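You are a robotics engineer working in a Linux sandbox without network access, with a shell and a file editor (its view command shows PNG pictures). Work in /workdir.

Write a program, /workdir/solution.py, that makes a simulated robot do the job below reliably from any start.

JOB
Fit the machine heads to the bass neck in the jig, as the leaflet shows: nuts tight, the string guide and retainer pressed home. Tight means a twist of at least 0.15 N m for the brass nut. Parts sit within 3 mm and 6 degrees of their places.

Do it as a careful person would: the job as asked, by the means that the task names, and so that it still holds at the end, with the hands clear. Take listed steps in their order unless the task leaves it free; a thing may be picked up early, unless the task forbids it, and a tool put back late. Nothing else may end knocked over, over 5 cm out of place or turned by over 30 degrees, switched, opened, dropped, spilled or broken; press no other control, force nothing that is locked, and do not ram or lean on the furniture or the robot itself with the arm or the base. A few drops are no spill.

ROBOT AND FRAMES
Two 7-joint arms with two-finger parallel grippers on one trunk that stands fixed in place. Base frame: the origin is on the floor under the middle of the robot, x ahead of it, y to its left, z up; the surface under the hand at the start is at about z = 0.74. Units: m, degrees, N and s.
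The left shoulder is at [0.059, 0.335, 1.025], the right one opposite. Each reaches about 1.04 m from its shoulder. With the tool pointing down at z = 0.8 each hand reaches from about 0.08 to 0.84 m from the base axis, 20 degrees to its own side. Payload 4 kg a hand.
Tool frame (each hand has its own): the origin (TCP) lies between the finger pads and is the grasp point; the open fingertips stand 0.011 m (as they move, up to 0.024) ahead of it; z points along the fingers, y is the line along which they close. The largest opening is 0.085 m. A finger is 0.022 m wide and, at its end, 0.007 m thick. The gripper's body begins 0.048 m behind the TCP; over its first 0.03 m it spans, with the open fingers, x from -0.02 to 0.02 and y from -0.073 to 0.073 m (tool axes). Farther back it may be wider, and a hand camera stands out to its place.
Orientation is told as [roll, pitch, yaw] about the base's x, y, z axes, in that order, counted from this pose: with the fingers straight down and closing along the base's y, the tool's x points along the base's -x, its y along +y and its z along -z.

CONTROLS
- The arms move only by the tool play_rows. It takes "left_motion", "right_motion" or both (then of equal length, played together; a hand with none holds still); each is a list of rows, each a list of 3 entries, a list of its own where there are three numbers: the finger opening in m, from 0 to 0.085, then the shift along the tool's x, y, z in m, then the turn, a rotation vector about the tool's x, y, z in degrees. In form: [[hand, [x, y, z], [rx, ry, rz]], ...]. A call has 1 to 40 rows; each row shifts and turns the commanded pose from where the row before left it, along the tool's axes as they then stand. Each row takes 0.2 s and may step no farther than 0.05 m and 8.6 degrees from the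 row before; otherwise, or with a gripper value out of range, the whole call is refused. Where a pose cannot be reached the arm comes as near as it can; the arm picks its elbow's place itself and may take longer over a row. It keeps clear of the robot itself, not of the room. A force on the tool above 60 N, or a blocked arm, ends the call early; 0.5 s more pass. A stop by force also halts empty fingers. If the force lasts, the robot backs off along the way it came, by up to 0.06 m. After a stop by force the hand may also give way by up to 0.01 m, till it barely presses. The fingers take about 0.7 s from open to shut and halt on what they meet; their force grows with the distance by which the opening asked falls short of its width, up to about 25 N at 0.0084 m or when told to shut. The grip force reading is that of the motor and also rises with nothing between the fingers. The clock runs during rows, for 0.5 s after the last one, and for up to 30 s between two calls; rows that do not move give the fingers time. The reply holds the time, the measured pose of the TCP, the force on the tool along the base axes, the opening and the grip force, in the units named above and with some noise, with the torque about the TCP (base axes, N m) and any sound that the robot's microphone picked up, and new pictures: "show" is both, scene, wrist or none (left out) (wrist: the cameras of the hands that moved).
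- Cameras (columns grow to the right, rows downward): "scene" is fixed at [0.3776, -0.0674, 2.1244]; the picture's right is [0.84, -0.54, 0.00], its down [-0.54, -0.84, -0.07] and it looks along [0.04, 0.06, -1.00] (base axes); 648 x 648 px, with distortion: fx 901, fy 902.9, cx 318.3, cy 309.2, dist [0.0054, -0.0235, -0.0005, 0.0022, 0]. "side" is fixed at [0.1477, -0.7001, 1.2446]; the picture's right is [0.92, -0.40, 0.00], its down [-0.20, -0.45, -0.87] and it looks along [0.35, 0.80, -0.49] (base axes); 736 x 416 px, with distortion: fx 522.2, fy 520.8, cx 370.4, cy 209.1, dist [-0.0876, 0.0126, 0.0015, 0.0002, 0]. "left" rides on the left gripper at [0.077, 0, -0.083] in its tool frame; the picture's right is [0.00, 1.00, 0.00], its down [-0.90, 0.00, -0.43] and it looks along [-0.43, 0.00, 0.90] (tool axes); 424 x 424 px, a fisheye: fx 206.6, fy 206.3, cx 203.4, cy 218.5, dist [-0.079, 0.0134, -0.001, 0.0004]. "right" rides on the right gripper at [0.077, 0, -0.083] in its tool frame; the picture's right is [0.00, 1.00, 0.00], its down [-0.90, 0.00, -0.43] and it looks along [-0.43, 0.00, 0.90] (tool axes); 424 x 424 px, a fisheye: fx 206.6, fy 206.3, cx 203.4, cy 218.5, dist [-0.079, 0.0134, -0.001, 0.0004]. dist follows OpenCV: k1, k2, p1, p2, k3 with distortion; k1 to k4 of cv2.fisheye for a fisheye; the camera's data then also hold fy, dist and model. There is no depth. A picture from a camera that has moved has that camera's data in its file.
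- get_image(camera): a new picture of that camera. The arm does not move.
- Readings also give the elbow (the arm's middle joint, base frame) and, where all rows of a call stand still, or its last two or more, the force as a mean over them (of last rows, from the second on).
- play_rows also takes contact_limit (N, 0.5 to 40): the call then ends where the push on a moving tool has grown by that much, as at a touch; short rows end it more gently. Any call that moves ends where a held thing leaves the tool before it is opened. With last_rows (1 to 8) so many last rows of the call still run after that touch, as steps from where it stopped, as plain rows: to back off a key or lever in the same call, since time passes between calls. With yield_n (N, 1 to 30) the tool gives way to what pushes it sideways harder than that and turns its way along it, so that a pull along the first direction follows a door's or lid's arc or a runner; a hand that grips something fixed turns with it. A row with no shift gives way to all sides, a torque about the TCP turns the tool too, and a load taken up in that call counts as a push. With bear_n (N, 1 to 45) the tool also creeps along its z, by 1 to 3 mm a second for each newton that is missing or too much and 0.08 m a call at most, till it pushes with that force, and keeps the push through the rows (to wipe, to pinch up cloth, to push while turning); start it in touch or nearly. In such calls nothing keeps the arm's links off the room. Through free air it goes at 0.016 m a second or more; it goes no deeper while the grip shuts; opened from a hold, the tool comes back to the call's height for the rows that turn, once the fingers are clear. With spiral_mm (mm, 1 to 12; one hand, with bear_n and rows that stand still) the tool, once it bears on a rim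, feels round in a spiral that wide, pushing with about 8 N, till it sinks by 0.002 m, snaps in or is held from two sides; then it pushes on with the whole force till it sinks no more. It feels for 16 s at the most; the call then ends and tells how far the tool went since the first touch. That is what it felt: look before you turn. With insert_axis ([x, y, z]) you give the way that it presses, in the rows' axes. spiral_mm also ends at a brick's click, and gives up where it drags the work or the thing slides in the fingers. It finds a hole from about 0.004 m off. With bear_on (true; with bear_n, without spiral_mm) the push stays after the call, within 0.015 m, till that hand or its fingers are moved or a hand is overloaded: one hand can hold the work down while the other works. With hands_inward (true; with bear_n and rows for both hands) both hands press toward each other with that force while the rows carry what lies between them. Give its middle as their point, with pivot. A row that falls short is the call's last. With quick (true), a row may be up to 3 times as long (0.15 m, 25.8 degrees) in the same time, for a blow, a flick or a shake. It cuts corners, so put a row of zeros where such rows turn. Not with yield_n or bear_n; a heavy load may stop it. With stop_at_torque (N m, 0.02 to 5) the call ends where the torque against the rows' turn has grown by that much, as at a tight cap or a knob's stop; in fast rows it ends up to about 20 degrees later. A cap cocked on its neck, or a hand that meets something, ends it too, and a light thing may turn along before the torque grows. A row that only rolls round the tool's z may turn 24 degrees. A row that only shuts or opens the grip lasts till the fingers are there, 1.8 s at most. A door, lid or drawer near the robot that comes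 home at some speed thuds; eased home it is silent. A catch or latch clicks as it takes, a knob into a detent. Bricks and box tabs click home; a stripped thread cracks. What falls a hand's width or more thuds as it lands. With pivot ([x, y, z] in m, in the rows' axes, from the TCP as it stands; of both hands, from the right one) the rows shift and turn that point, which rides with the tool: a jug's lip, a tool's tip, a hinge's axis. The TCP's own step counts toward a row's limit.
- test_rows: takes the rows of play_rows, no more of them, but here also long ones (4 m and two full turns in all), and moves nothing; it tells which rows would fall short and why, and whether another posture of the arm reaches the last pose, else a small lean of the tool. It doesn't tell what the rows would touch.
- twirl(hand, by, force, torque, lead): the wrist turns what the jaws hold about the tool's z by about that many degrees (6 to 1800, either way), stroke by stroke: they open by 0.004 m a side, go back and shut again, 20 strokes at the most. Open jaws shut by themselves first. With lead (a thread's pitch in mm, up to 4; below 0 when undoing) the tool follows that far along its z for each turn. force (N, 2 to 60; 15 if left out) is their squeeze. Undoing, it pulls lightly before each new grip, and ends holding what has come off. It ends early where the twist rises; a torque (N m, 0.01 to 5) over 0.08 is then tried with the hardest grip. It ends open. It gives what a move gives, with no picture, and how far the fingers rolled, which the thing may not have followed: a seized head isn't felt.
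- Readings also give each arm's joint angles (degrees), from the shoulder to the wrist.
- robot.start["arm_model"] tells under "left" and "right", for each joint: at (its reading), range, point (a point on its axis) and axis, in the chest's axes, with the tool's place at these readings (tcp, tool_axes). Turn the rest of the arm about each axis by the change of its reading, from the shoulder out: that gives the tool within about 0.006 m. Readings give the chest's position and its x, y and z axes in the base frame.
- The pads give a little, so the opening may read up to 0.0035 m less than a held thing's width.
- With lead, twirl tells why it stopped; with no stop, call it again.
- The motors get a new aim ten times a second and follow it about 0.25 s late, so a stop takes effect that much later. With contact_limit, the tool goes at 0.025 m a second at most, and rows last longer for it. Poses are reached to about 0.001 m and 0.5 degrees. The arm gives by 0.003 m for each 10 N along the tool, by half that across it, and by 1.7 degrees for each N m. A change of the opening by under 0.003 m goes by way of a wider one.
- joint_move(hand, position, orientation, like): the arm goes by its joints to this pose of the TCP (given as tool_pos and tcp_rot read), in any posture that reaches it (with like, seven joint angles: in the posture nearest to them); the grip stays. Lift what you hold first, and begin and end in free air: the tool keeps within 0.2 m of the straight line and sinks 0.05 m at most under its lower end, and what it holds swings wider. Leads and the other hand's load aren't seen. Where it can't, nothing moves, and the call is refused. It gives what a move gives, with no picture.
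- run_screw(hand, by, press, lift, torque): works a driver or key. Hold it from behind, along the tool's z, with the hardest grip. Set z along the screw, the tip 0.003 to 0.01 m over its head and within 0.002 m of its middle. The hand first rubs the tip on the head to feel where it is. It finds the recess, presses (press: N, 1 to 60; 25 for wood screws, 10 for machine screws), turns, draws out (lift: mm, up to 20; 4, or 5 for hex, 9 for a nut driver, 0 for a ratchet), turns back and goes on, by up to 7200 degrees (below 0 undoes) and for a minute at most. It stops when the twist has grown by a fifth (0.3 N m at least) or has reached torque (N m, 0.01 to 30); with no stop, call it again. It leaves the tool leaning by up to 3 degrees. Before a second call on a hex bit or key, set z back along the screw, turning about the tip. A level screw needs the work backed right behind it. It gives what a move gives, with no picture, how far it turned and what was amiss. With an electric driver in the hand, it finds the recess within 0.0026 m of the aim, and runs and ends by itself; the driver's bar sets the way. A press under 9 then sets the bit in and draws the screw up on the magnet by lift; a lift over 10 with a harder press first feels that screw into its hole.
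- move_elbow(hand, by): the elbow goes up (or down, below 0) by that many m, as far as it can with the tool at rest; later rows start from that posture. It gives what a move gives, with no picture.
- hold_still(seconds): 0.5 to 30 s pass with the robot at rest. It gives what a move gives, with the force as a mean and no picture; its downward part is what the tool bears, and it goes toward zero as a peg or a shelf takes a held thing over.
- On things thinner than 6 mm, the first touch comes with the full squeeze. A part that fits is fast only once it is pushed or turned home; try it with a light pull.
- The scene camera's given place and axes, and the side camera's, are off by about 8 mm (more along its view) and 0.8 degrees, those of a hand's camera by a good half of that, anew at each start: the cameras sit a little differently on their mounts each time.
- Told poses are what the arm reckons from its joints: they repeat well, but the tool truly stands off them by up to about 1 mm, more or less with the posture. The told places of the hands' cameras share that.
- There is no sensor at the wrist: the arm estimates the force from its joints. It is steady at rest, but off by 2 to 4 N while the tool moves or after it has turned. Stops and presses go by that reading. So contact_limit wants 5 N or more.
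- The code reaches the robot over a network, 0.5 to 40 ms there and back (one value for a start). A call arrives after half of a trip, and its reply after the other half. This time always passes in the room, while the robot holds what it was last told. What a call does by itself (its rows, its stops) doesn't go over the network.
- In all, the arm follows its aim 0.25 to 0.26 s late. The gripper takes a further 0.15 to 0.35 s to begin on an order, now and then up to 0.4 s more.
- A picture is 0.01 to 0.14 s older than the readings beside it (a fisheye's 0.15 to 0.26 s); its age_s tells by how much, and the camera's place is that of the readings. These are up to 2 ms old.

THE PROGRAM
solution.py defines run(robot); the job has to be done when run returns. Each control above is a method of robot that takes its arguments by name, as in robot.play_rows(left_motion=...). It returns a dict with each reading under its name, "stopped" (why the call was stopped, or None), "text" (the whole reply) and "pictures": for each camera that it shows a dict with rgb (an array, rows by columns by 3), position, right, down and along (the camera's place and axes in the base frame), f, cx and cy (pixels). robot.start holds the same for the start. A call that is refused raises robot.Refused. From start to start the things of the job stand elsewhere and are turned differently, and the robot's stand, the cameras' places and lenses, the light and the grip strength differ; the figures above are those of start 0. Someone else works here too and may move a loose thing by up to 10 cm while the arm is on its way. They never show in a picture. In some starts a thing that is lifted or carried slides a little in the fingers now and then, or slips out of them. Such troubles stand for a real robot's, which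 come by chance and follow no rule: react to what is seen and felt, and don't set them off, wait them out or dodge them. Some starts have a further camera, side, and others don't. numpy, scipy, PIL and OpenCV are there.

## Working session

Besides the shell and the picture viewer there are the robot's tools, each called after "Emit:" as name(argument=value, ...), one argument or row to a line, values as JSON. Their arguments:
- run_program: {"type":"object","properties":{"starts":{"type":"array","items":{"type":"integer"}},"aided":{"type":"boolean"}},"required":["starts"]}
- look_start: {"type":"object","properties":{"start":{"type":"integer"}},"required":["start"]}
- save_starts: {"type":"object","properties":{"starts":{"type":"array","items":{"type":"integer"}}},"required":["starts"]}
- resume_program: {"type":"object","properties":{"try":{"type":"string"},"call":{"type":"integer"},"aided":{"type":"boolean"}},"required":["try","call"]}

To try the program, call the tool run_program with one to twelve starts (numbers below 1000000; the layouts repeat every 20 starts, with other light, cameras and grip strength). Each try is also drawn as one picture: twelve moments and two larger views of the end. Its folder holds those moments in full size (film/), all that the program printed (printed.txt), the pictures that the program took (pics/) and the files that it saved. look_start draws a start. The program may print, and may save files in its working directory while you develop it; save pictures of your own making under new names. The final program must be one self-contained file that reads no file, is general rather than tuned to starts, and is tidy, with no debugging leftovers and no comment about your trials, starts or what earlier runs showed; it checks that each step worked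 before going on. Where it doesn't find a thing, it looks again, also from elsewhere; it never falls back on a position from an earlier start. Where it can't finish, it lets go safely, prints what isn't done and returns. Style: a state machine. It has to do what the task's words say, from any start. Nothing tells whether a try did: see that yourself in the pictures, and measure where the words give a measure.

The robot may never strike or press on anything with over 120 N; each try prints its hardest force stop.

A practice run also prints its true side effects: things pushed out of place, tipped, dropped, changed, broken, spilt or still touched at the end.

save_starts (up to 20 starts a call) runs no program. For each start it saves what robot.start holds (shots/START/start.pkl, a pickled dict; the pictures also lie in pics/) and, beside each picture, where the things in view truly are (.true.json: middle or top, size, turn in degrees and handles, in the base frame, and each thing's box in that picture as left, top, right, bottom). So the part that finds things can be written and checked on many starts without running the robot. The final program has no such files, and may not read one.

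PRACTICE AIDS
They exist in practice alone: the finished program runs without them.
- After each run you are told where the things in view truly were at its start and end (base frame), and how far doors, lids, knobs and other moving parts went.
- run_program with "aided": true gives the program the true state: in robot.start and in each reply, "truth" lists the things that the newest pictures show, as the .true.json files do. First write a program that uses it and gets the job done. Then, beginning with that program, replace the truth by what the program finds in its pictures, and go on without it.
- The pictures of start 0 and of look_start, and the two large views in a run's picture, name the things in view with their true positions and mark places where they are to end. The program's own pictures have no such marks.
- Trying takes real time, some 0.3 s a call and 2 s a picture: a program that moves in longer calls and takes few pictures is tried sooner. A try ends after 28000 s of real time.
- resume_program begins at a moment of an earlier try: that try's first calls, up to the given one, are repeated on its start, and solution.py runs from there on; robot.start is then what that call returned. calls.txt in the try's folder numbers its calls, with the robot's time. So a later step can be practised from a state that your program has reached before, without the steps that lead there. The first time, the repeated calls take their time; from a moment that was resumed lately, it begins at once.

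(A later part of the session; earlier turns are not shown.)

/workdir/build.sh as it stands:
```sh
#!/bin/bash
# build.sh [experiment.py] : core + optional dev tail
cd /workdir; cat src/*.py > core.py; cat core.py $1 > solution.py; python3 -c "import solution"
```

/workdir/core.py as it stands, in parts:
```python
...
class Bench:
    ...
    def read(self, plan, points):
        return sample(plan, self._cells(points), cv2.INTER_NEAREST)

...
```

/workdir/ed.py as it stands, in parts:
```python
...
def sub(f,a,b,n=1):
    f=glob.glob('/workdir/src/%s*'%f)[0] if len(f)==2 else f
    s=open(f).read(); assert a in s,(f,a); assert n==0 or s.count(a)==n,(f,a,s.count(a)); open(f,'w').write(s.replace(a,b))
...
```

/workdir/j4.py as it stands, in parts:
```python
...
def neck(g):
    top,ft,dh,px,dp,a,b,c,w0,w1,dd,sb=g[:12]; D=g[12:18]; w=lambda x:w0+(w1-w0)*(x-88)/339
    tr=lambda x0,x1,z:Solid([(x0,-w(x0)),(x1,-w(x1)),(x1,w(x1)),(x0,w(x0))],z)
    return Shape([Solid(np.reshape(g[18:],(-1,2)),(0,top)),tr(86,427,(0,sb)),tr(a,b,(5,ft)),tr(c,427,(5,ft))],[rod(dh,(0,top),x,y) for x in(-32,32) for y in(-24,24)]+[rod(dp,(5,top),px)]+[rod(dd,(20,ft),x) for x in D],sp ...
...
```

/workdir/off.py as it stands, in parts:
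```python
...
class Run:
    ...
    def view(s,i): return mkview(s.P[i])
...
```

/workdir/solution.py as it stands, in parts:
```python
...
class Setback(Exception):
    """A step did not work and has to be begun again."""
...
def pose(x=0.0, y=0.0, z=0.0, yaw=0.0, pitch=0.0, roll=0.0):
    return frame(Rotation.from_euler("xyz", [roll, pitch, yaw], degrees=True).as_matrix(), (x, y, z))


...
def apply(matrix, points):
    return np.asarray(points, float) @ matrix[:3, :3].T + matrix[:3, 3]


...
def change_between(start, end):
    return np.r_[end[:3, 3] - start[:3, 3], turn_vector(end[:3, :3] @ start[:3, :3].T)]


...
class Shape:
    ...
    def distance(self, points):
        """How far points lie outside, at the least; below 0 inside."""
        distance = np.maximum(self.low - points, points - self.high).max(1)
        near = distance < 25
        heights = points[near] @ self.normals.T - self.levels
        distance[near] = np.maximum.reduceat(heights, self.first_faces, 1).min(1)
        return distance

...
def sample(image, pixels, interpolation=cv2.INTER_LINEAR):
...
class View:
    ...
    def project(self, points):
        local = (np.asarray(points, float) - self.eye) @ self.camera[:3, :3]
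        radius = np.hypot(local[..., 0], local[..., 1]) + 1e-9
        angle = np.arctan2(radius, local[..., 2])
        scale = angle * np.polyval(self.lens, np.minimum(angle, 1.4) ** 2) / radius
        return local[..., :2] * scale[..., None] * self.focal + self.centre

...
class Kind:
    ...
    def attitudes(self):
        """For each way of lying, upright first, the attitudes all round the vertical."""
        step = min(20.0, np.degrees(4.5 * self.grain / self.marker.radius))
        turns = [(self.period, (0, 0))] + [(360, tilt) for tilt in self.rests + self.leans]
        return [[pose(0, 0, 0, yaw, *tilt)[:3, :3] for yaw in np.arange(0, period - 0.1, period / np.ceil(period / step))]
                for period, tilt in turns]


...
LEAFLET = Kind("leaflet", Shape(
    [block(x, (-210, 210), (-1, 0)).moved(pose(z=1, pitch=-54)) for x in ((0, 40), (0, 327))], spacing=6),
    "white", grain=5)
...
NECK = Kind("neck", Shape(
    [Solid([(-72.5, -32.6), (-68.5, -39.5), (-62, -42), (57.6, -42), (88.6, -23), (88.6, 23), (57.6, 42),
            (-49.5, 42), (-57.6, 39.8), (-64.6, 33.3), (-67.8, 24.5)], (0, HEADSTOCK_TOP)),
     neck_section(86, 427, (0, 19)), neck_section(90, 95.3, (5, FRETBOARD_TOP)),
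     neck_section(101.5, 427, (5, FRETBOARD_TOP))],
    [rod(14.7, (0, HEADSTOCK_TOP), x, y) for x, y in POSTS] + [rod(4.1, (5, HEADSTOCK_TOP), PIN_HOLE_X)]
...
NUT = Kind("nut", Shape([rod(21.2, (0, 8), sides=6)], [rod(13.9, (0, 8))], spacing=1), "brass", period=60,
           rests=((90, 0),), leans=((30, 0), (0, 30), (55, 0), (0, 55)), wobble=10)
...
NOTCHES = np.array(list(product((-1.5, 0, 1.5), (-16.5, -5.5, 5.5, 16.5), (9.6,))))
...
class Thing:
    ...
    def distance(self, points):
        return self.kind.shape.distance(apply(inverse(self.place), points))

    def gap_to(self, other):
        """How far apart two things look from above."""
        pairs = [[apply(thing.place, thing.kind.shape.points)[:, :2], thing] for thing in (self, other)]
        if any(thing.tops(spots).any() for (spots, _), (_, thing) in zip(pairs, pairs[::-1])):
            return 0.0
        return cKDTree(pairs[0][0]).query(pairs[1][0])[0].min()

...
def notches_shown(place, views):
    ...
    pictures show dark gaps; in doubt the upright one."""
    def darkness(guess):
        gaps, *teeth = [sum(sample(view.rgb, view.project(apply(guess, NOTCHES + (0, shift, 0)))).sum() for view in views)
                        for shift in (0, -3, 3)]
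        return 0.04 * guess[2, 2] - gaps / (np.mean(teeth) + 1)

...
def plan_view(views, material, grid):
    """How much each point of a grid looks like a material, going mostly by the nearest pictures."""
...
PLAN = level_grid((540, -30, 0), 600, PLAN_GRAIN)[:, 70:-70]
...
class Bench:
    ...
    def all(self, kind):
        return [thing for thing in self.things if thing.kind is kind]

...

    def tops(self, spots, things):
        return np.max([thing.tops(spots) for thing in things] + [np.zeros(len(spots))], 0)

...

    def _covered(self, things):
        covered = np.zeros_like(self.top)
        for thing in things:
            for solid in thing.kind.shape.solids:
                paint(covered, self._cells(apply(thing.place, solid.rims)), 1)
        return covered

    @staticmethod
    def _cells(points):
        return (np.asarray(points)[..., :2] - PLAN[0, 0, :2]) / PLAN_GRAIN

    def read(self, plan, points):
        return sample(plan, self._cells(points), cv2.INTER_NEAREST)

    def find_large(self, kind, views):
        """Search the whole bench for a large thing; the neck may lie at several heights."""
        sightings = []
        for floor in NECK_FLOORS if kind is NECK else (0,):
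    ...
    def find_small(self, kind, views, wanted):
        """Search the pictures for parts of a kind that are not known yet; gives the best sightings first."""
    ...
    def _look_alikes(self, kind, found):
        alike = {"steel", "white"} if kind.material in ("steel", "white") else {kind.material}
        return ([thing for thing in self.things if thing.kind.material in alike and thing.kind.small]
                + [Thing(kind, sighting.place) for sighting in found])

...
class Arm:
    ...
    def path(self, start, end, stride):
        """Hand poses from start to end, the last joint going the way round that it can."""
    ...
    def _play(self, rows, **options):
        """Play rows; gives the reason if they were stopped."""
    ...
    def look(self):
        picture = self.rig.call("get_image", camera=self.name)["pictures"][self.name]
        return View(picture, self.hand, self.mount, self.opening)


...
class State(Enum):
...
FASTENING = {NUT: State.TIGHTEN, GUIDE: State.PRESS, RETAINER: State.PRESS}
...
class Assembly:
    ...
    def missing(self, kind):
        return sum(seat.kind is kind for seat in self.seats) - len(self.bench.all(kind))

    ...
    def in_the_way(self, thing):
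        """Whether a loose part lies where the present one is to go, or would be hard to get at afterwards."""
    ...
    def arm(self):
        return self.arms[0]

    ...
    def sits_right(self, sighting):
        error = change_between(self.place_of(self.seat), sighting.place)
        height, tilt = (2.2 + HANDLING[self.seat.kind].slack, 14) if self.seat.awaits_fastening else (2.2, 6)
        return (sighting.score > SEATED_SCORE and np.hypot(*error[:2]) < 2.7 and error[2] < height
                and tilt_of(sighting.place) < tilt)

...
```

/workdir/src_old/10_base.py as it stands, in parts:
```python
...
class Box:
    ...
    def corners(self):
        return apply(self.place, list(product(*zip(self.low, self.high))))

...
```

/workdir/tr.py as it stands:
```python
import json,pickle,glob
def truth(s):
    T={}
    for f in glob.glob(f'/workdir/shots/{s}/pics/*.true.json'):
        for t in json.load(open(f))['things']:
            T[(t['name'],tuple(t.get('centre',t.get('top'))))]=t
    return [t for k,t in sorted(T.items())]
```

```bash
cd /workdir && sed -n 1,290p src/70_job.py
```

```text
# ---------------------------------------------------------------- the job

@dataclass(eq=False)
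class Seat:
    """Where a part belongs, in the frame of the jig or of the neck."""
    kind: Kind
    base: Kind
    offset: np.ndarray
    part: Thing = None
    fastened: bool = False
    done: bool = False
    tries: int = 0

    @property
    def awaits_fastening(self):
        return self.kind in FASTENING and not self.fastened


def seats_in_order():
    return ([Seat(HEAD, JIG, pose(x, y, PLATE_TOP, 90 * np.sign(y))) for x, y in POSTS]
            + [Seat(NECK, JIG, pose(z=PLATE_TOP + GEARBOX_HEIGHT))]
            + [Seat(WASHER, NECK, pose(x, y, HEADSTOCK_TOP)) for x, y in POSTS]
            + [Seat(NUT, NECK, pose(x, y, HEADSTOCK_TOP + 1.5)) for x, y in POSTS]
            + [Seat(GUIDE, NECK, pose(SLOT_X, 0, 19)), Seat(RETAINER, NECK, pose(PIN_HOLE_X, 0, 7))])


class State(Enum):
    CHOOSE = auto()
    ORIENT = auto()
    CALIBRATE = auto()
    SURVEY = auto()
    SEARCH = auto()
    LOCATE = auto()
    PLAN = auto()
    PICK = auto()
    SET_ASIDE = auto()
    FIT = auto()
    CHECK = auto()
    TIGHTEN = auto()
    PRESS = auto()
    RECOVER = auto()
    FINISH = auto()
    END = auto()


SMALL_KINDS = (HEAD, GUIDE, WASHER, NUT, RETAINER)
FASTENING = {NUT: State.TIGHTEN, GUIDE: State.PRESS, RETAINER: State.PRESS}
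SURE_SCORE = {JIG: 0.15, LEAFLET: 0.12, BOARD: 0.15, NECK: 0.2, HEAD: 0.2, WASHER: 0.3, NUT: 0.22, GUIDE: 0.28,
              RETAINER: 0.22}
SEATED_SCORE = 0.11
MOST_TRIES = 18
NUT_WIDTH = 21.0
NUT_OPENING = 33.0
TIGHT_TWIST = 0.15
STROKE = 240.0
PRESS_FORCE = 32.0
PROBES = [(0, 0)] + [apply(pose(yaw=yaw), (reach, 0, 0))[:2]
                     for reach, yaws in ((1.1, (0, 180, 90, 270)), (2.2, range(0, 360, 45))) for yaw in yaws]


class Assembly:
    """The state machine. Each state is the method of its name and gives the next state."""

    def __init__(self, robot):
        self.rig = Rig(robot)
        self.arms = [Arm(self.rig, "right"), Arm(self.rig, "left")]
        self.bench = Bench()
        self.planner = Planner(self.bench)
        self.seats = seats_in_order()
        self.seat = self.seats[0]
        self.surveys = []
        self.part = None
        self.obstacle = None
        self.clearing = False
        self.move = None
        self.grasp = None
        self.setbacks_in_a_row = 0

    def run(self):
        state = State.CHOOSE
        while state is not State.END:
            try:
                state = getattr(self, state.name.lower())()
                self.setbacks_in_a_row = 0
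            except (Setback, self.rig.robot.Refused) as setback:
                print(f"{state.name.lower()}: {setback}")
                self.setbacks_in_a_row += 1
                state = State.RECOVER if self.setbacks_in_a_row < 5 else State.FINISH

    # What is known

    def place_of(self, seat):
        return self.bench.one(seat.base).place @ seat.offset

    def loose_parts(self):
        seated = [seat.part for seat in self.seats]
        return [thing for thing in self.bench.things if thing.kind in HANDLING and thing not in seated]

    def missing(self, kind):
        return sum(seat.kind is kind for seat in self.seats) - len(self.bench.all(kind))

    def is_sure(self, kind, sighting):
        """Whether a sighting is good enough to act on. Each fruitless survey lowers the bar, and it is
        low for a part that has stuck fast at its seat."""
        if kind is self.seat.kind and kind.small and apart(sighting.place, self.place_of(self.seat)) < 4:
            return sighting.score > LEAST_SCORE
        return sighting.score > SURE_SCORE[kind] * 0.87 ** self.surveys[1:].count(kind)

    def reserved(self):
        return [Thing(seat.kind, self.place_of(seat)) for seat in self.seats if seat.base is JIG and not seat.part]

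    def forget(self, thing):
        self.bench.things = [other for other in self.bench.things if other is not thing]

    def in_the_way(self, thing):
        """Whether a loose part lies where the present one is to go, or would be hard to get at afterwards."""
        fitted = Thing(self.seat.kind, self.place_of(self.seat))
        gap = thing.gap_to(fitted)
        if not thing.kind.small:
            return gap < 4
        if gap > 25 or self.seat.base is NECK and thing.middle[2] < fitted.place[2, 3]:
            return False
        others = [other for other in self.bench.near(thing.middle, 170, thing) if other.kind is not NECK]
        before, after = (self.planner.pick_cost(thing, self.arms, around) for around in (others, others + [fitted]))
        return gap < 2 or after > before + 1.5

    # Moving and looking

    @property
    def arm(self):
        return self.arms[0]

    @property
    def crosswise(self):
        """The yaw for a second pair of pictures, a quarter turn from the first."""
        return yaw_of(self.arm.aim) + 90 * self.arm.side

    def use(self, arm):
        """Make an arm the working one and get the other out of its way."""
        self.arms.sort(key=lambda other: other is not arm)
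        self.arms[1].park()
        return arm

    def travel(self, arm, goal, opening):
        """Take an empty hand to a goal; its fingers move only once they are clear of everything."""
        first, *rest = self.planner.route(arm, goal)
        if first[2, 3] > arm.aim[2, 3] + 10:
            arm.move(first)
        arm.move(*rest, opening=opening)

    def carry(self, goal):
        load = apply(inverse(self.grasp), self.part.kind.shape.points)
        self.arm.move(*self.planner.route(self.arm, goal, [load]), stride=25 if self.part.kind.small else 15)
        self.confirm_hold()

    def confirm_hold(self):
        if not self.arm.holds(self.move.pick.grip.width):
            raise Setback(f"the {self.part.kind.name} is not in the fingers")

    def let_go(self):
        self.part.place, self.grasp = self.arm.hand @ inverse(self.grasp), None
        self.arm.grip(self.move.pick.opening)
        self.withdraw()

    def withdraw(self):
        self.arm.rise(max(10, CLEAR_HEIGHT + 25 - self.arm.hand[2, 3]))

    def set_down(self, place):
        self.carry(raised(place @ self.grasp, 10))
        self.arm.feel_to(raised(place @ self.grasp, -3))
        self.let_go()

    def look_from(self, arm, hands):
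        views = []
        for hand in hands:
            self.travel(arm, hand, WIDE_OPEN)
            views.append(arm.look())
        return views

    def look_at(self, point, sides=(-70, 70), height=190, yaw=None, arms=None):
        """Pictures of a place, by the working arm unless the place is well on the other's side."""
        for arm in arms or sorted(self.arms, key=lambda arm: arm.side * point[1] < -170):
            hands = self.planner.viewpoints(arm, point, sides, height, yaw)
            if hands:
                return self.without_leaflet(self.look_from(self.use(arm), hands))
        return []

    def without_leaflet(self, views):
        for view, leaflet in product(views, self.bench.all(LEAFLET)):
            view.leave_out(leaflet)
        return views

    def refit(self, thing, views, spread, reach=3.0, about=None):
        """Correct a thing's pose if the pictures show it there; gives whether they do."""
        others = self.bench.near(thing.middle, 60 + thing.kind.marker.radius, thing)
        sighting = refine(thing.kind, thing.place, views, spread, reach, others, about)
        seen = sighting.match > 0.25 and (sighting.contrast > 0.3 or not thing.kind.small)
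        if seen:
            thing.place = sighting.place
        return seen

    def add_large(self, kind, views):
        sighting = self.bench.find_large(kind, views)
        if self.is_sure(kind, sighting):
            self.bench.things.append(Thing(kind, sighting.place))

    # The states

    def choose(self):
        """Decide what comes next."""
        self.seat = next((seat for seat in self.seats if not seat.done), None)
        if self.seat is None or self.seat.tries >= MOST_TRIES:
            return State.FINISH
        self.seat.tries += 1
        kind = self.seat.kind
        if not self.bench.one(JIG):
            return State.ORIENT
        if not all(arm.calibrated for arm in self.arms):
            return State.CALIBRATE
        if self.seat.part:
            self.part = self.seat.part
            return State.CHECK if self.seat.fastened else FASTENING[kind]
        loose = sorted(self.loose_parts(), key=lambda part: apart(part.place, self.place_of(self.seat)))
        self.part = next((part for part in loose if part.kind is kind), None)
        if self.part is None or kind is NECK and NECK not in self.surveys:
            return State.SURVEY if self.surveys.count(kind) < 5 else State.FINISH
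        obstacles = [part for part in loose if part is not self.part and (part is self.obstacle or self.in_the_way(part))]
        self.part = self.obstacle if self.obstacle in obstacles else (obstacles + [self.part])[0]
        self.clearing, self.obstacle = bool(obstacles), None
        return State.LOCATE

    def orient(self):
        """Find the jig, and the leaflet behind it, from high above."""
        attempt = self.seat.tries - 1
        arm = self.use(self.arms[attempt > 0])
        x = 480 + 50 * wrap(attempt // 2, 3)
        views = self.look_from(arm, [pose(x, arm.side * y, 310, arm.side * 10, -8) for y in (300, 100, -90)])
        self.bench.things.clear()
        self.add_large(JIG, views)
        self.add_large(LEAFLET, views)
        return State.CHOOSE

    def calibrate(self):
        """Learn how a camera sits on its hand from pictures taken all round the jig."""
        arm, jig = min(self.arms, key=lambda arm: arm.calibrated), self.bench.one(JIG)
        views = [view for yaw, side, height in ((0, 90, 240), (100, 65, 190), (200, 70, 220))
                 for view in self.look_at(jig.place[:3, 3], (-side, side), height, arm.side * yaw, [arm])]
        place, mount, match = fit_mount(views, jig.place, arm.mount)
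        if len(views) < 3 or match < 0.3:
            self.forget(jig)
            raise Setback("the jig does not look right from nearby")
        jig.place, arm.mount, arm.calibrated = place, mount, True
        return State.CHOOSE

    def survey(self):
        """Go over the whole bench, from other places each time, and bring the list of parts up to date."""
        shift, yaw = 50 * wrap(len(self.surveys), 3), 20 + 45 * (len(self.surveys) % 4)
        self.surveys.append(self.seat.kind)
        views, origin = [], self.bench.one(JIG).place[:3, 3] + (shift / 2, shift, 0)
        for column, y in enumerate((280, 100, -80, -260, -440)[::self.arm.side]):
            for x in (-130, 0, 130)[::(-1) ** column]:
                arm = max(self.arms, key=lambda arm: arm.side * (origin[1] + y))
                hands = self.planner.viewpoints(arm, origin + (x, y, 0), (0,), 230, arm.side * yaw)
                views += self.look_from(self.use(arm), hands)
        for leaflet in self.bench.all(LEAFLET):
            self.refit(leaflet, views, (8, 8, 0, 0, 0, 2), 8)
        self.take_stock(self.without_leaflet(views))
        return State.CHOOSE

    def take_stock(self, views):
        bench = self.bench
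        if not bench.one(BOARD):
            self.add_large(BOARD, views)
            for board in bench.all(BOARD):
                board.place = max(board.place, board.place @ pose(yaw=180),
                                  key=lambda place: sum(contrast_of(WASHER, place @ rib, views) for rib in RIBS))
        for part in self.loose_parts():
            sighting = bench.locate(part.kind, views, part.middle, 8, part)
            part.place = sighting.place
            if sighting.score < LEAST_SCORE or part.kind is NECK and sighting.match < GOOD_MATCH:
                self.forget(part)
        if self.missing(NECK):
            self.add_large(NECK, views)
        if bench.one(NECK) and not bench.one(CRADLE):
            bench.things.append(Thing(CRADLE, pose(*bench.one(NECK).place[:2, 3], 0, yaw_of(bench.one(NECK).place))))
        bench.chart(views)
        for kind in SMALL_KINDS:
            if self.missing(kind) > 0:
                bench.things += [Thing(kind, found.place) for found in bench.find_small(kind, views, self.missing(kind))]
        bench.chart(views)
```

```bash
cd /workdir && sed -n 291,540p src/70_job.py
```

```text
        for kind in SMALL_KINDS:
            if not self.missing(kind) and kind not in bench.foreign:
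                bench.note_foreign(kind, views)

    def search(self):
        """Look for the part all round the place where it was last."""
        kind, last = self.part.kind, self.part.middle
        self.forget(self.part)
        views = self.look_at(last, (-85, 85), 210)
        views += self.look_at(last, (-85, 85), 210, self.crosswise)
        if kind is NECK:
            self.add_large(NECK, views)
            return State.CHOOSE
        found = [Thing(kind, sighting.place) for sighting in self.bench.find_small(kind, views, 1)
                 if self.is_sure(kind, sighting)]
        self.bench.things += found
        return State.CHOOSE if found else State.SURVEY

    def locate(self):
        """Measure how the part lies now: from two sides, and from two more if it is a hard case."""
        part = self.part
        views = self.look_at(part.middle)
        sighting = self.bench.locate(part.kind, views, part.middle, 14, part)
        tilted = max(tilt_of(sighting.place), tilt_of(part.place)) > 5
        hard = tilted or self.planner.tried_before(part) or not self.is_sure(part.kind, sighting)
        if hard and part.kind.small and sighting.score > LEAST_SCORE:
            views += self.look_at(part.middle, yaw=self.crosswise)
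            sighting = self.bench.locate(part.kind, views, part.middle, 14, part)
        if not self.is_sure(part.kind, sighting):
            print(f"locate: the {part.kind.name} is not where it was seen")
            return State.SEARCH
        part.place = sighting.place
        return State.PLAN

    def plan(self):
        """Work out the way to the seat; failing that, or for a part in the way, to a free spot."""
        part, planner, seat = self.part, self.planner, self.place_of(self.seat)
        arms = [arm for arm in self.arms if part.kind.small or arm.side * part.place[1, 0] >= 0]
        self.move = None if self.clearing else planner.move_to_seat(part, arms, seat)
        if self.move is None:
            self.clearing = True
            self.move = (planner.move_aside if part.kind.small else planner.shift_neck)(part, arms, self.reserved())
        if self.move is None or planner.tried_before(part) > 1:
            self.obstacle = planner.hindrance(part, arms, self.loose_parts())
        if self.move is None or self.obstacle:
            raise Setback(f"there is no room to take hold of the {part.kind.name}")
        return State.PICK

    def pick(self):
        """Take hold of the part, after a last look at it between the open fingers."""
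        part, pick = self.part, self.move.pick
        arm = self.use(pick.arm)
        self.travel(arm, raised(part.place @ pick.grasp, 62 if part.kind is HEAD else 36), pick.opening)
        seen = self.refit(part, self.without_leaflet([arm.look()]), (0.7, 0.7, 0, 0, 0, 30 / part.kind.shape.radius))
        goal, confirmed = part.place @ pick.grasp, seen or self.planner.tried_before(part)
        self.planner.tried_picks.append(goal)
        if not confirmed:
            raise Setback(f"the {part.kind.name} is no longer between the fingers")
        touch_down = self.planner.room(goal, pick.grip.width, self.bench.near(part.middle, 30, part)) < 1
        if arm.feel_to(raised(goal, 12), limit=9, stride=5):
            raise Setback(f"the hand met something over the {part.kind.name}")
        arm.home_in(raised(goal, 12))
        if arm.feel_to(raised(goal, -5 * touch_down), stride=2):
            if arm.hand[2, 3] > goal[2, 3] + 3:
                raise Setback(f"the fingers met something beside the {part.kind.name}")
            arm.ease_off(pick.grip.ease)
        self.grasp = inverse(part.place) @ at_height(goal, arm.hand[2, 3])
        arm.grip(pick.grip.width - pick.grip.squeeze)
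        self.confirm_hold()
        lifted = raised(arm.aim, 3)
        freed = pose(*self.planner.way_out(part)) @ lifted
        arm.move(lifted, freed, raised(freed, 15), stride=6)
        self.confirm_hold()
        return State.SET_ASIDE if self.clearing else State.FIT

    def set_aside(self):
        self.set_down(self.move.target)
        return State.SEARCH

    def fit(self):
        """Bring the part over its seat, see how both stand, and feel it in."""
        arm, part, seat, handling = self.arm, self.part, self.seat, HANDLING[self.part.kind]
        turned = pose(yaw=yaw_of(self.move.target) - yaw_of(self.place_of(seat)))
        self.carry(raised(self.place_of(seat) @ turned @ self.grasp, handling.entry + 9))
        self.sight_over_seat()
        goal, height = self.place_of(seat) @ turned @ self.grasp, handling.entry + 4
        for probe in PROBES:
            aim = pose(*probe) @ goal
            arm.home_in(raised(aim, height))
            arm.feel_to(raised(aim, -2.5), stride=2)
            self.confirm_hold()
            height = arm.hand[2, 3] - goal[2, 3]
            if height < handling.slack:
                self.let_go()
                return State.CHECK
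            arm.ease_off(2)
            height += 2
        raise Setback(f"the {part.kind.name} does not go into its seat")

    def sight_over_seat(self):
        """See how the part lies in the hand and where its seat is. The neck takes the other hand's camera."""
        (arm, helper), part, origin = self.arms, self.part, self.part.place
        place = arm.hand @ inverse(self.grasp)
        if part.kind.small:
            views, spread, reach = [arm.look()], (0.6, 0.4, 2, 1, 5, 1), 5
        else:
            gripper = Thing(Kind("gripper", gripper_shape(WIDE_OPEN), "black"), arm.hand)
            hands = self.planner.viewpoints(helper, apply(place, (-50, 0, 0)), (-55, 55), 240, others=[gripper])
            views, spread, reach = self.look_from(helper, hands), (2, 1, 3, 1.5, 3, 1), 12
            helper.park()
        part.place = place
        grip_point = apply(arm.hand, (0, 0, 5 - tip_depth(arm.opening)))
        self.refit(part, self.without_leaflet(views), spread, reach, pose(*grip_point, yaw_of(arm.hand)))
        self.refit(self.bench.one(self.seat.base), views, (0.5, 0.5, 0, 0, 0, 0.1))
        self.grasp, part.place = inverse(part.place) @ arm.hand, origin

    def check(self):
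        """Look whether the part sits in its seat: from two sides, and from two more if it does not seem to."""
        seat, part = self.seat, self.part
        middle = apply(self.place_of(seat), part.kind.marker.middle)
        views = self.look_at(middle)
        sighting = self.sight_in_seat(views)
        if not self.sits_right(sighting):
            sighting = self.sight_in_seat(views + self.look_at(middle, yaw=self.crosswise))
        if self.sits_right(sighting):
            part.place, seat.part, seat.done = sighting.place, part, not seat.awaits_fastening
            return State.CHOOSE
        seat.part, seat.fastened = None, False
        if sighting.score < SEATED_SCORE:
            print(f"check: the {part.kind.name} is not in its seat")
            return State.SEARCH
        part.place = sighting.place
        raise Setback(f"the {part.kind.name} does not sit right")

    def sits_right(self, sighting):
        error = change_between(self.place_of(self.seat), sighting.place)
        height, tilt = (2.2 + HANDLING[self.seat.kind].slack, 14) if self.seat.awaits_fastening else (2.2, 6)
        return (sighting.score > SEATED_SCORE and np.hypot(*error[:2]) < 2.7 and error[2] < height
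                and tilt_of(sighting.place) < tilt)

    def sight_in_seat(self, views):
        kind, place = self.seat.kind, self.place_of(self.seat)
        heights = np.arange(0, HANDLING[kind].slack + 5, 3.3)
        guesses = [place @ pose(z=height, yaw=yaw) for height in heights for yaw in ((0, 20, 40) if kind is NUT else (0,))]
        return best_fit(kind, views, guesses, [place[2, 3]], self.bench.near(place[:3, 3], 90, self.part))

    def tighten(self):
        """Run the nut down stroke by stroke, then turn with the hardest grip till the twist is enough."""
        axis = raised(self.place_of(self.seat), tip_depth(NUT_OPENING))
        arm, start = self.planner.work_pose(self.arms, axis, yaw_of(self.part.place) + 30, STROKE)
        self.travel(self.use(arm), raised(start, 20), NUT_OPENING)
        self.refit(self.bench.one(NECK), self.without_leaflet([arm.look()]), (0.5, 0.5, 0, 0, 0, 0.1))
        start[:2, 3] = self.place_of(self.seat)[:2, 3]
        arm.home_in(raised(start, 8))
        if not arm.feel_to(raised(start, -7), stride=1) or arm.hand[2, 3] > start[2, 3] + 2:
            raise Setback("the fingers do not find the headstock beside the nut")
        start = at_height(start, arm.hand[2, 3] + 2.8)
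        self.run_down(start)
        self.seat.fastened = any(self.final_turn(start) >= TIGHT_TWIST for _ in range(3))
        self.withdraw()
        if not self.seat.fastened:
            raise Setback("the nut is not tight yet")
        return State.CHECK

    def run_down(self, start):
        """Turn the nut until it stands and the fingers ride over its corners."""
        arm = self.arm
        for stroke in range(16):
            sink = 2.0 if stroke < 3 else 0.7
            arm.home_in(raised(start, sink), tolerance=0.7)
            arm.grip(NUT_WIDTH - SQUEEZE)
            if not arm.holds(NUT_WIDTH + 1):
                break
            widths = []
            for angle in (STROKE - 40, 20, 20):
                arm.roll(angle, sink=sink * angle / STROKE)
                widths.append(arm.opening)
            arm.grip(NUT_OPENING)
            arm.roll(-STROKE, sink=-sink)
            if np.ptp(widths) > 0.9:
                return
        self.seat.fastened = True
        raise Setback("the nut does not run down its thread")

    def final_turn(self, start):
        """Turn slowly till the nut's corners force the shut fingers apart; gives the twist that this took."""
        arm = self.arm
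        arm.home_in(start)
        arm.grip(0)
        arm.roll(70, step=3)
        turned, least, twists = 70, arm.opening, [arm.twist]
        while turned < STROKE - 5 and not (least < NUT_WIDTH + 1 and arm.opening > least + 1.2):
            arm.roll(4, step=2)
            turned, least = turned + 4, min(least, arm.opening)
            twists.append(arm.twist)
        arm.grip(NUT_OPENING)
        twist = np.mean(sorted(twists[-5:])[-2:]) - arm.twist
        arm.roll(-turned)
        return twist

    def press(self):
        """Press the part home with the shut fingertips, and feel whether it is down."""
        kind = self.seat.kind
        top = raised(self.place_of(self.seat), kind.shape.high[2] + tip_depth(0))
        arm, goal = self.planner.work_pose(self.arms, top, yaw_of(top) + 90)
        self.travel(self.use(arm), raised(goal, HANDLING[kind].slack + 12), 0)
        arm.home_in(raised(goal, HANDLING[kind].slack + 5))
        arm.feel_to(raised(goal, -3))
        arm.press(PRESS_FORCE)
        self.seat.fastened = arm.hand[2, 3] < goal[2, 3] + 1.5
        self.withdraw()
        return State.CHECK

    def recover(self):
        """Get the hand empty and clear: a held part goes back where it came from, or else straight down."""
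        arm = self.arm
        if self.grasp is None:
            arm.grip(max(arm.asked_opening, arm.opening + 6))
            self.withdraw()
            return State.CHOOSE
        self.arms[1].park()
        arm.grip(arm.asked_opening)
        if not arm.holds(arm.opening):
            self.let_go()
        elif self.setbacks_in_a_row == 1 and apart(arm.hand, self.part.place @ self.grasp) > 5:
            self.set_down(self.part.place)
        else:
            arm.feel_to(at_height(arm.aim, 15), stride=3)
            self.let_go()
        at_seat = not self.clearing and apart(self.part.place, self.place_of(self.seat)) < 25
        return State.CHECK if at_seat else State.SEARCH

    def finish(self):
        """Take the hands clear and say what is left to do."""
        for arm in self.arms:
            try:
                arm.park()
            except (Setback, self.rig.robot.Refused) as setback:
                print(f"finish: {setback}")
        left = [seat.kind.name for seat in self.seats if not seat.done]
        print(f"Not done: {', '.join(left)}." if left else "All parts are fitted.")
        return State.END


def run(robot):
    Assembly(robot).run()
```

```bash
cd /workdir && cat ed.py && awk 'length>120{print FILENAME": "FNR": "$0}' src/*.py; cat > /tmp/unused.py <<'E'
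import ast,re,sys
src=open('/workdir/core.py').read()
t=ast.parse(src)
names=set()
for n in ast.walk(t):
    if isinstance(n,(ast.FunctionDef,ast.ClassDef)): names.add(n.name)
    if isinstance(n,ast.Name) and isinstance(n.ctx,ast.Store): names.add(n.id)
    if isinstance(n,ast.Attribute) and isinstance(n.ctx,ast.Store): names.add(n.attr)
    if isinstance(n,ast.alias): names.add(n.asname or n.name)
for k in sorted(names):
    if len(re.findall(r'\b'+k+r'\b',src))<2: print('once',k)
for f in ast.walk(t):
    if isinstance(f,ast.FunctionDef):
        st={n.id for n in ast.walk(f) if isinstance(n,ast.Name) and isinstance(n.ctx,ast.Store)}|{a.arg for a in f.args.args}
        ld={n.id for n in ast.walk(f) if isinstance(n,ast.Name) and isinstance(n.ctx,ast.Load)}
        u=st-ld-{'_'}
        if u: print(f.name,u)
E
python3 /tmp/unused.py
```

```text
import glob
def sub(f,a,b,n=1):
    f=glob.glob('/workdir/src/%s*'%f)[0] if len(f)==2 else f
    s=open(f).read(); assert a in s,(f,a); assert n==0 or s.count(a)==n,(f,a,s.count(a)); open(f,'w').write(s.replace(a,b))
def between(f,a,b,new):
    f=glob.glob('/workdir/src/%s*'%f)[0] if len(f)==2 else f
    s=open(f).read(); i=s.index(a); j=s.index(b,i+1) if b else len(s); open(f,'w').write(s[:i]+new+s[j:])
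src/25_kinds.py: 33:         return [[pose(0, 0, 0, yaw, *tilt)[:3, :3] for yaw in np.arange(0, period - 0.1, period / np.ceil(period / step))]
src/35_find.py: 75:         guesses += [first] + [guess for guess in rest if np.linalg.norm(change_between(first.place, guess.place)) > 60][:1]
src/35_find.py: 189:         gaps, *teeth = [sum(sample(view.rgb, view.project(apply(guess, NOTCHES + (0, shift, 0)))).sum() for view in views)
src/40_bench.py: 29:         return [thing for thing in self.things if thing is not without and thing.distance(np.array([point]))[0] < radius]
src/40_bench.py: 69:         self.foreign[kind] = cv2.dilate(plan_view(views, kind.material, PLAN + (0, 0, 5)) * (1 - parts), np.ones((3, 3)))
src/40_bench.py: 168:         return self.tops([point[:2]], self._look_alikes(kind, found)).any() or self.tops(around, self.all(LEAFLET)).any()
src/50_arm.py: 195:         stopped = self._play([[self.asked_opening / 1000, [0.0, 0.0, sink / count / 1000], [0.0, 0.0, angle / count]]] * count)
src/60_plan.py: 221:         targets = [(cost, place) for cost, place in places if all(Thing(NECK, place).gap_to(other) > 6 for other in others)]
src/60_plan.py: 289:             swept = np.concatenate([apply(hand, points) for leg in zip(corners, corners[1:]) for hand in arm.path(*leg, 20)])
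src/70_job.py: 227:         obstacles = [part for part in loose if part is not self.part and (part is self.obstacle or self.in_the_way(part))]
src/70_job.py: 289:                 bench.things += [Thing(kind, found.place) for found in bench.find_small(kind, views, self.missing(kind))]
src/70_job.py: 434:         guesses = [place @ pose(z=height, yaw=yaw) for height in heights for yaw in ((0, 20, 40) if kind is NUT else (0,))]
once calibrate
once choose
once fit
once orient
once recover
once search
once set_aside
once tighten
tops {'self'}
```

```bash
cd /workdir && cp -r src /workdir/src_c7 && cat > /tmp/e.py <<'E'
from ed import *
sub('25','''        turns = [(self.period, (0, 0))] + [(360, tilt) for tilt in self.rests + self.leans]
        return [[pose(0, 0, 0, yaw, *tilt)[:3, :3] for yaw in np.arange(0, period - 0.1, period / np.ceil(period / step))]
                for period, tilt in turns]
''','''
        def all_round(tilt, period):
            yaws = np.arange(0, period - 0.1, period / np.ceil(period / step))
            return [pose(0, 0, 0, yaw, *tilt)[:3, :3] for yaw in yaws]

        return [all_round((0, 0), self.period)] + [all_round(tilt, 360) for tilt in self.rests + self.leans]
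''')
sub('35','''        guesses += [first] + [guess for guess in rest if np.linalg.norm(change_between(first.place, guess.place)) > 60][:1]
''','''        distinct = [guess for guess in rest if np.linalg.norm(change_between(first.place, guess.place)) > 60]
        guesses += [first] + distinct[:1]
''')
sub('35','''    def darkness(guess):
        gaps, *teeth = [sum(sample(view.rgb, view.project(apply(guess, NOTCHES + (0, shift, 0)))).sum() for view in views)
                        for shift in (0, -3, 3)]
''','''    def brightness(points):
        return sum(sample(view.rgb, view.project(points)).sum() for view in views)

    def darkness(guess):
        gaps, *teeth = [brightness(apply(guess, NOTCHES + (0, shift, 0))) for shift in (0, -3, 3)]
''')
sub('40','''        return [thing for thing in self.things if thing is not without and thing.distance(np.array([point]))[0] < radius]
''','''        return [thing for thing in self.things if thing is not without and thing.distance([point])[0] < radius]
''')
sub('40','''        self.foreign[kind] = cv2.dilate(plan_view(views, kind.material, PLAN + (0, 0, 5)) * (1 - parts), np.ones((3, 3)))
''','''        alike = plan_view(views, kind.material, PLAN + (0, 0, 5))
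        self.foreign[kind] = cv2.dilate(alike * (1 - parts), np.ones((3, 3)))
''')
sub('40','''        return self.tops([point[:2]], self._look_alikes(kind, found)).any() or self.tops(around, self.all(LEAFLET)).any()
''','''        on_leaflet = self.tops(around, self.all(LEAFLET)).any()
        return on_leaflet or self.tops([point[:2]], self._look_alikes(kind, found)).any()
''')
sub('40','''    def tops(self, spots, things):
''','''    @staticmethod
    def tops(spots, things):
''')
sub('50','''        stopped = self._play([[self.asked_opening / 1000, [0.0, 0.0, sink / count / 1000], [0.0, 0.0, angle / count]]] * count)
''','''        row = [self.asked_opening / 1000, [0.0, 0.0, sink / count / 1000], [0.0, 0.0, angle / count]]
        stopped = self._play([row] * count)
''')
sub('60','''        targets = [(cost, place) for cost, place in places if all(Thing(NECK, place).gap_to(other) > 6 for other in others)]
''','''        targets = [(cost, place) for cost, place in places
                   if all(Thing(NECK, place).gap_to(other) > 6 for other in others)]
''')
sub('60','''            swept = np.concatenate([apply(hand, points) for leg in zip(corners, corners[1:]) for hand in arm.path(*leg, 20)])
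''','''            hands = [hand for leg in zip(corners, corners[1:]) for hand in arm.path(*leg, 20)]
            swept = np.concatenate([apply(hand, points) for hand in hands])
''')
sub('70','''        obstacles = [part for part in loose if part is not self.part and (part is self.obstacle or self.in_the_way(part))]
''','''        obstacles = [part for part in loose
                     if part is not self.part and (part is self.obstacle or self.in_the_way(part))]
''')
sub('70','''                bench.things += [Thing(kind, found.place) for found in bench.find_small(kind, views, self.missing(kind))]
''','''                sightings = bench.find_small(kind, views, self.missing(kind))
                bench.things += [Thing(kind, sighting.place) for sighting in sightings]
''')
sub('70','''        guesses = [place @ pose(z=height, yaw=yaw) for height in heights for yaw in ((0, 20, 40) if kind is NUT else (0,))]
''','''        yaws = (0, 20, 40) if kind is NUT else (0,)
        guesses = [place @ pose(z=height, yaw=yaw) for height, yaw in product(heights, yaws)]
''')
# a nut that does not run down is looked at, but not counted as tight
sub('70','''    """Where a part belongs, in the frame of the jig or of the neck."""
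''','''    """Where a part belongs, in the frame of the jig or of the neck. `doubted` says that the part did
    not take to being fastened and needs another look."""
''')
sub('70','''    fastened: bool = False
''','''    fastened: bool = False
    doubted: bool = False
''')
sub('70','''        return self.kind in FASTENING and not self.fastened
''','''        return self.kind in FASTENING and not self.fastened and not self.doubted
''')
sub('70','''            return State.CHECK if self.seat.fastened else FASTENING[kind]
''','''            return FASTENING[kind] if self.seat.awaits_fastening else State.CHECK
''')
sub('70','''        if self.sits_right(sighting):
            part.place, seat.part, seat.done = sighting.place, part, not seat.awaits_fastening
''','''        sits_right, seat.doubted = self.sits_right(sighting), False
        if sits_right:
            part.place, seat.part, seat.done = sighting.place, part, not seat.awaits_fastening
''')
sub('70','''        self.seat.fastened = True
        raise Setback("the nut does not run''','''        self.seat.doubted = True
        raise Setback("the nut does not run''')
E
python3 - < /tmp/e.py && ./build.sh && awk 'length>120' solution.py; wc solution.py; tail -5 solution.py; grep -n -i "start\b\|trial\|debug\|run " solution.py | head -40; cat smoke.py | head -30
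```

```text
 1962 10956 94978 solution.py
        return State.END


def run(robot):
    Assembly(robot).run()
63:def change_between(start, end):
64:    return np.r_[end[:3, 3] - start[:3, 3], turn_vector(end[:3, :3] @ start[:3, :3].T)]
148:            for start, end, *faces in solid.edges(-1 if solid in self.holes else 1):
149:                count = max(1, round(np.linalg.norm(end - start) / spacing))
150:                sample = np.tile([start, unit(end - start), *faces], (count, 1, 1))
151:                sample[:, 0] += np.outer((np.arange(count) + 0.5) / count, end - start)
168:        """At what share of its length each line from a start to an end enters the shape; infinite if never."""
379:def neck_section(start, end, z):
380:    widths = np.interp((start, end), (88, 427), (22.2, 27.6))
381:    return Solid([(start, -widths[0]), (end, -widths[1]), (end, widths[1]), (start, widths[0])], z)
522:        trials = [np.concatenate([edges.misses(*pair) for edges, *pair in zip(found, views, places(trial * spread))])
523:                  for trial in change + 0.02 * np.eye(len(spread) + 1, len(spread), -1)]
524:        slopes = np.transpose(trials[1:] - trials[0]) / 0.02
525:        at_zero = trials[0] - slopes @ change
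935:        self.readings = dict(robot.start)
954:        start = rig.robot.start
955:        self.mount = inverse(self.hand) @ told_camera_pose(start["pictures"][name])
956:        model = start["arm_model"][name]
957:        chest = frame(np.transpose(start["chest axes"]), np.multiply(start["chest position"], 1000) - BENCH_ORIGIN)
1004:    def path(self, start, end, stride):
1005:        """Hand poses from start to end, the last joint going the way round that it can."""
1006:        yaw = wrap(yaw_of(end) - yaw_of(start))
1007:        wound = self.side * (self.posture(end)[2] - self._winding(start))
1008:        if abs(yaw) > 10 or apart(start, end) > 40:
1010:        leans = [turn_vector(pose(yaw=-yaw_of(p))[:3, :3] @ p[:3, :3]) for p in (start, end)]
1011:        shift = end[:3, 3] - start[:3, 3]
1015:        return [frame(pose(yaw=yaw_of(start) + share * yaw)[:3, :3] @ turn(leans[0] + share * (leans[1] - leans[0])),
1016:                      start[:3, 3] + share * shift) for share in np.cumsum(pace) / pace.sum()]
1086:        start = self.aim
1090:        way = change_between(start, goal)
1091:        self.aim = nudged(start, way * (change_between(start, self.hand)[:3] @ way[:3]) / (way[:3] @ way[:3] + 1e-9))
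1864:        """Run the nut down stroke by stroke, then turn with the hardest grip till the twist is enough."""
1866:        arm, start = self.planner.work_pose(self.arms, axis, yaw_of(self.part.place) + 30, STROKE)
1867:        self.travel(self.use(arm), raised(start, 20), NUT_OPENING)
1869:        start[:2, 3] = self.place_of(self.seat)[:2, 3]
1870:        arm.home_in(raised(start, 8))
1871:        if not arm.feel_to(raised(start, -7), stride=1) or arm.hand[2, 3] > start[2, 3] + 2:
1873:        start = at_height(start, arm.hand[2, 3] + 2.8)
1874:        self.run_down(start)
1875:        self.seat.fastened = any(self.final_turn(start) >= TIGHT_TWIST for _ in range(3))
"""Kinematic mock with the vision stubbed out: exercises planner and state machine on the true layouts."""
from off import *
import sys,core
from tr import truth
class Mock:
    class Refused(Exception): pass
    def __init__(s,k):
        s.start=pickle.load(open(f'/workdir/shots/{k}/start.pkl','rb')); s.r=dict(s.start); s.r['stopped']=None; s.n=s.np=0; s.bad=set()
    def play_rows(s,**k):
        s.n+=1
        for h in('left','right'):
            if h+'_motion' not in k: continue
            A=[a for a in s.job.arms if a.name==h][0]
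            ro,pi,ya=s.r[h+'_tcp_rot']; H=pose(*np.multiply(s.r[h+'_tool_pos'],1000),ya,pi,ro)
            for w,d,t in k[h+'_motion']:
                assert np.linalg.norm(d)<=.05 and np.linalg.norm(t)<=(24.001 if abs(t[0])+abs(t[1])<1e-6 else 8.6) and 0<=w<=.085,(w,d,t)
                H=H@frame(turn(TOOL_AXES@t),TOOL_AXES@d*1000); s.r['clock']+=.2
                if A.strain(raised(H,-740))==np.inf: s.bad.add((h[0],s.job.st)+tuple((np.array(A.posture(raised(H,-740)))//[1000,1000,1000]).astype(int))[:0]); s.worst=A.posture(raised(H,-740))
            if s.job.grasp is not None and A is s.job.arm: w=max(w,s.job.move.pick.grip.width/1000)
            s.r['clock']+=.5; s.r[h+'_tool_pos']=list(H[:3,3]/1000); s.r[h+'_tcp_rot']=list(Rotation.from_matrix(H[:3,:3]).as_euler('xyz',degrees=True)); s.r[h+'_grip_width']=w
            s.r[h+'_joint angles']=[0]*6+[180-A.posture(raised(H,-740))[2]]
        return {**s.r,'pictures':{}}
    def get_image(s,camera): s.np+=1; return {**s.r,'pictures':{camera:s.start['pictures'][camera]}}
    def move_elbow(s,**k): return {**s.r,'pictures':{}}
def world(k):
    T=truth(k); jx,jy=pickle.load(open('v/jigs.pkl','rb'))[k]; out=[Thing(JIG,pose(jx,jy,0,-90))]
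    W=np.array(sorted([tpose(t)[:3,3] for t in T if t['name']=='washer'],key=lambda p:p[1])); d=W[-1]-W[0]
    out+=[Thing(BOARD,pose(*W.mean(0)[:2],0,np.degrees(np.arctan2(d[1],d[0])))@pose(-39,21.5)),Thing(LEAFLET,pose(jx+168,jy-{3:90,16:90}.get(k,190)))]
    for t in T:
        P=tpose(t); n=t['name']
```

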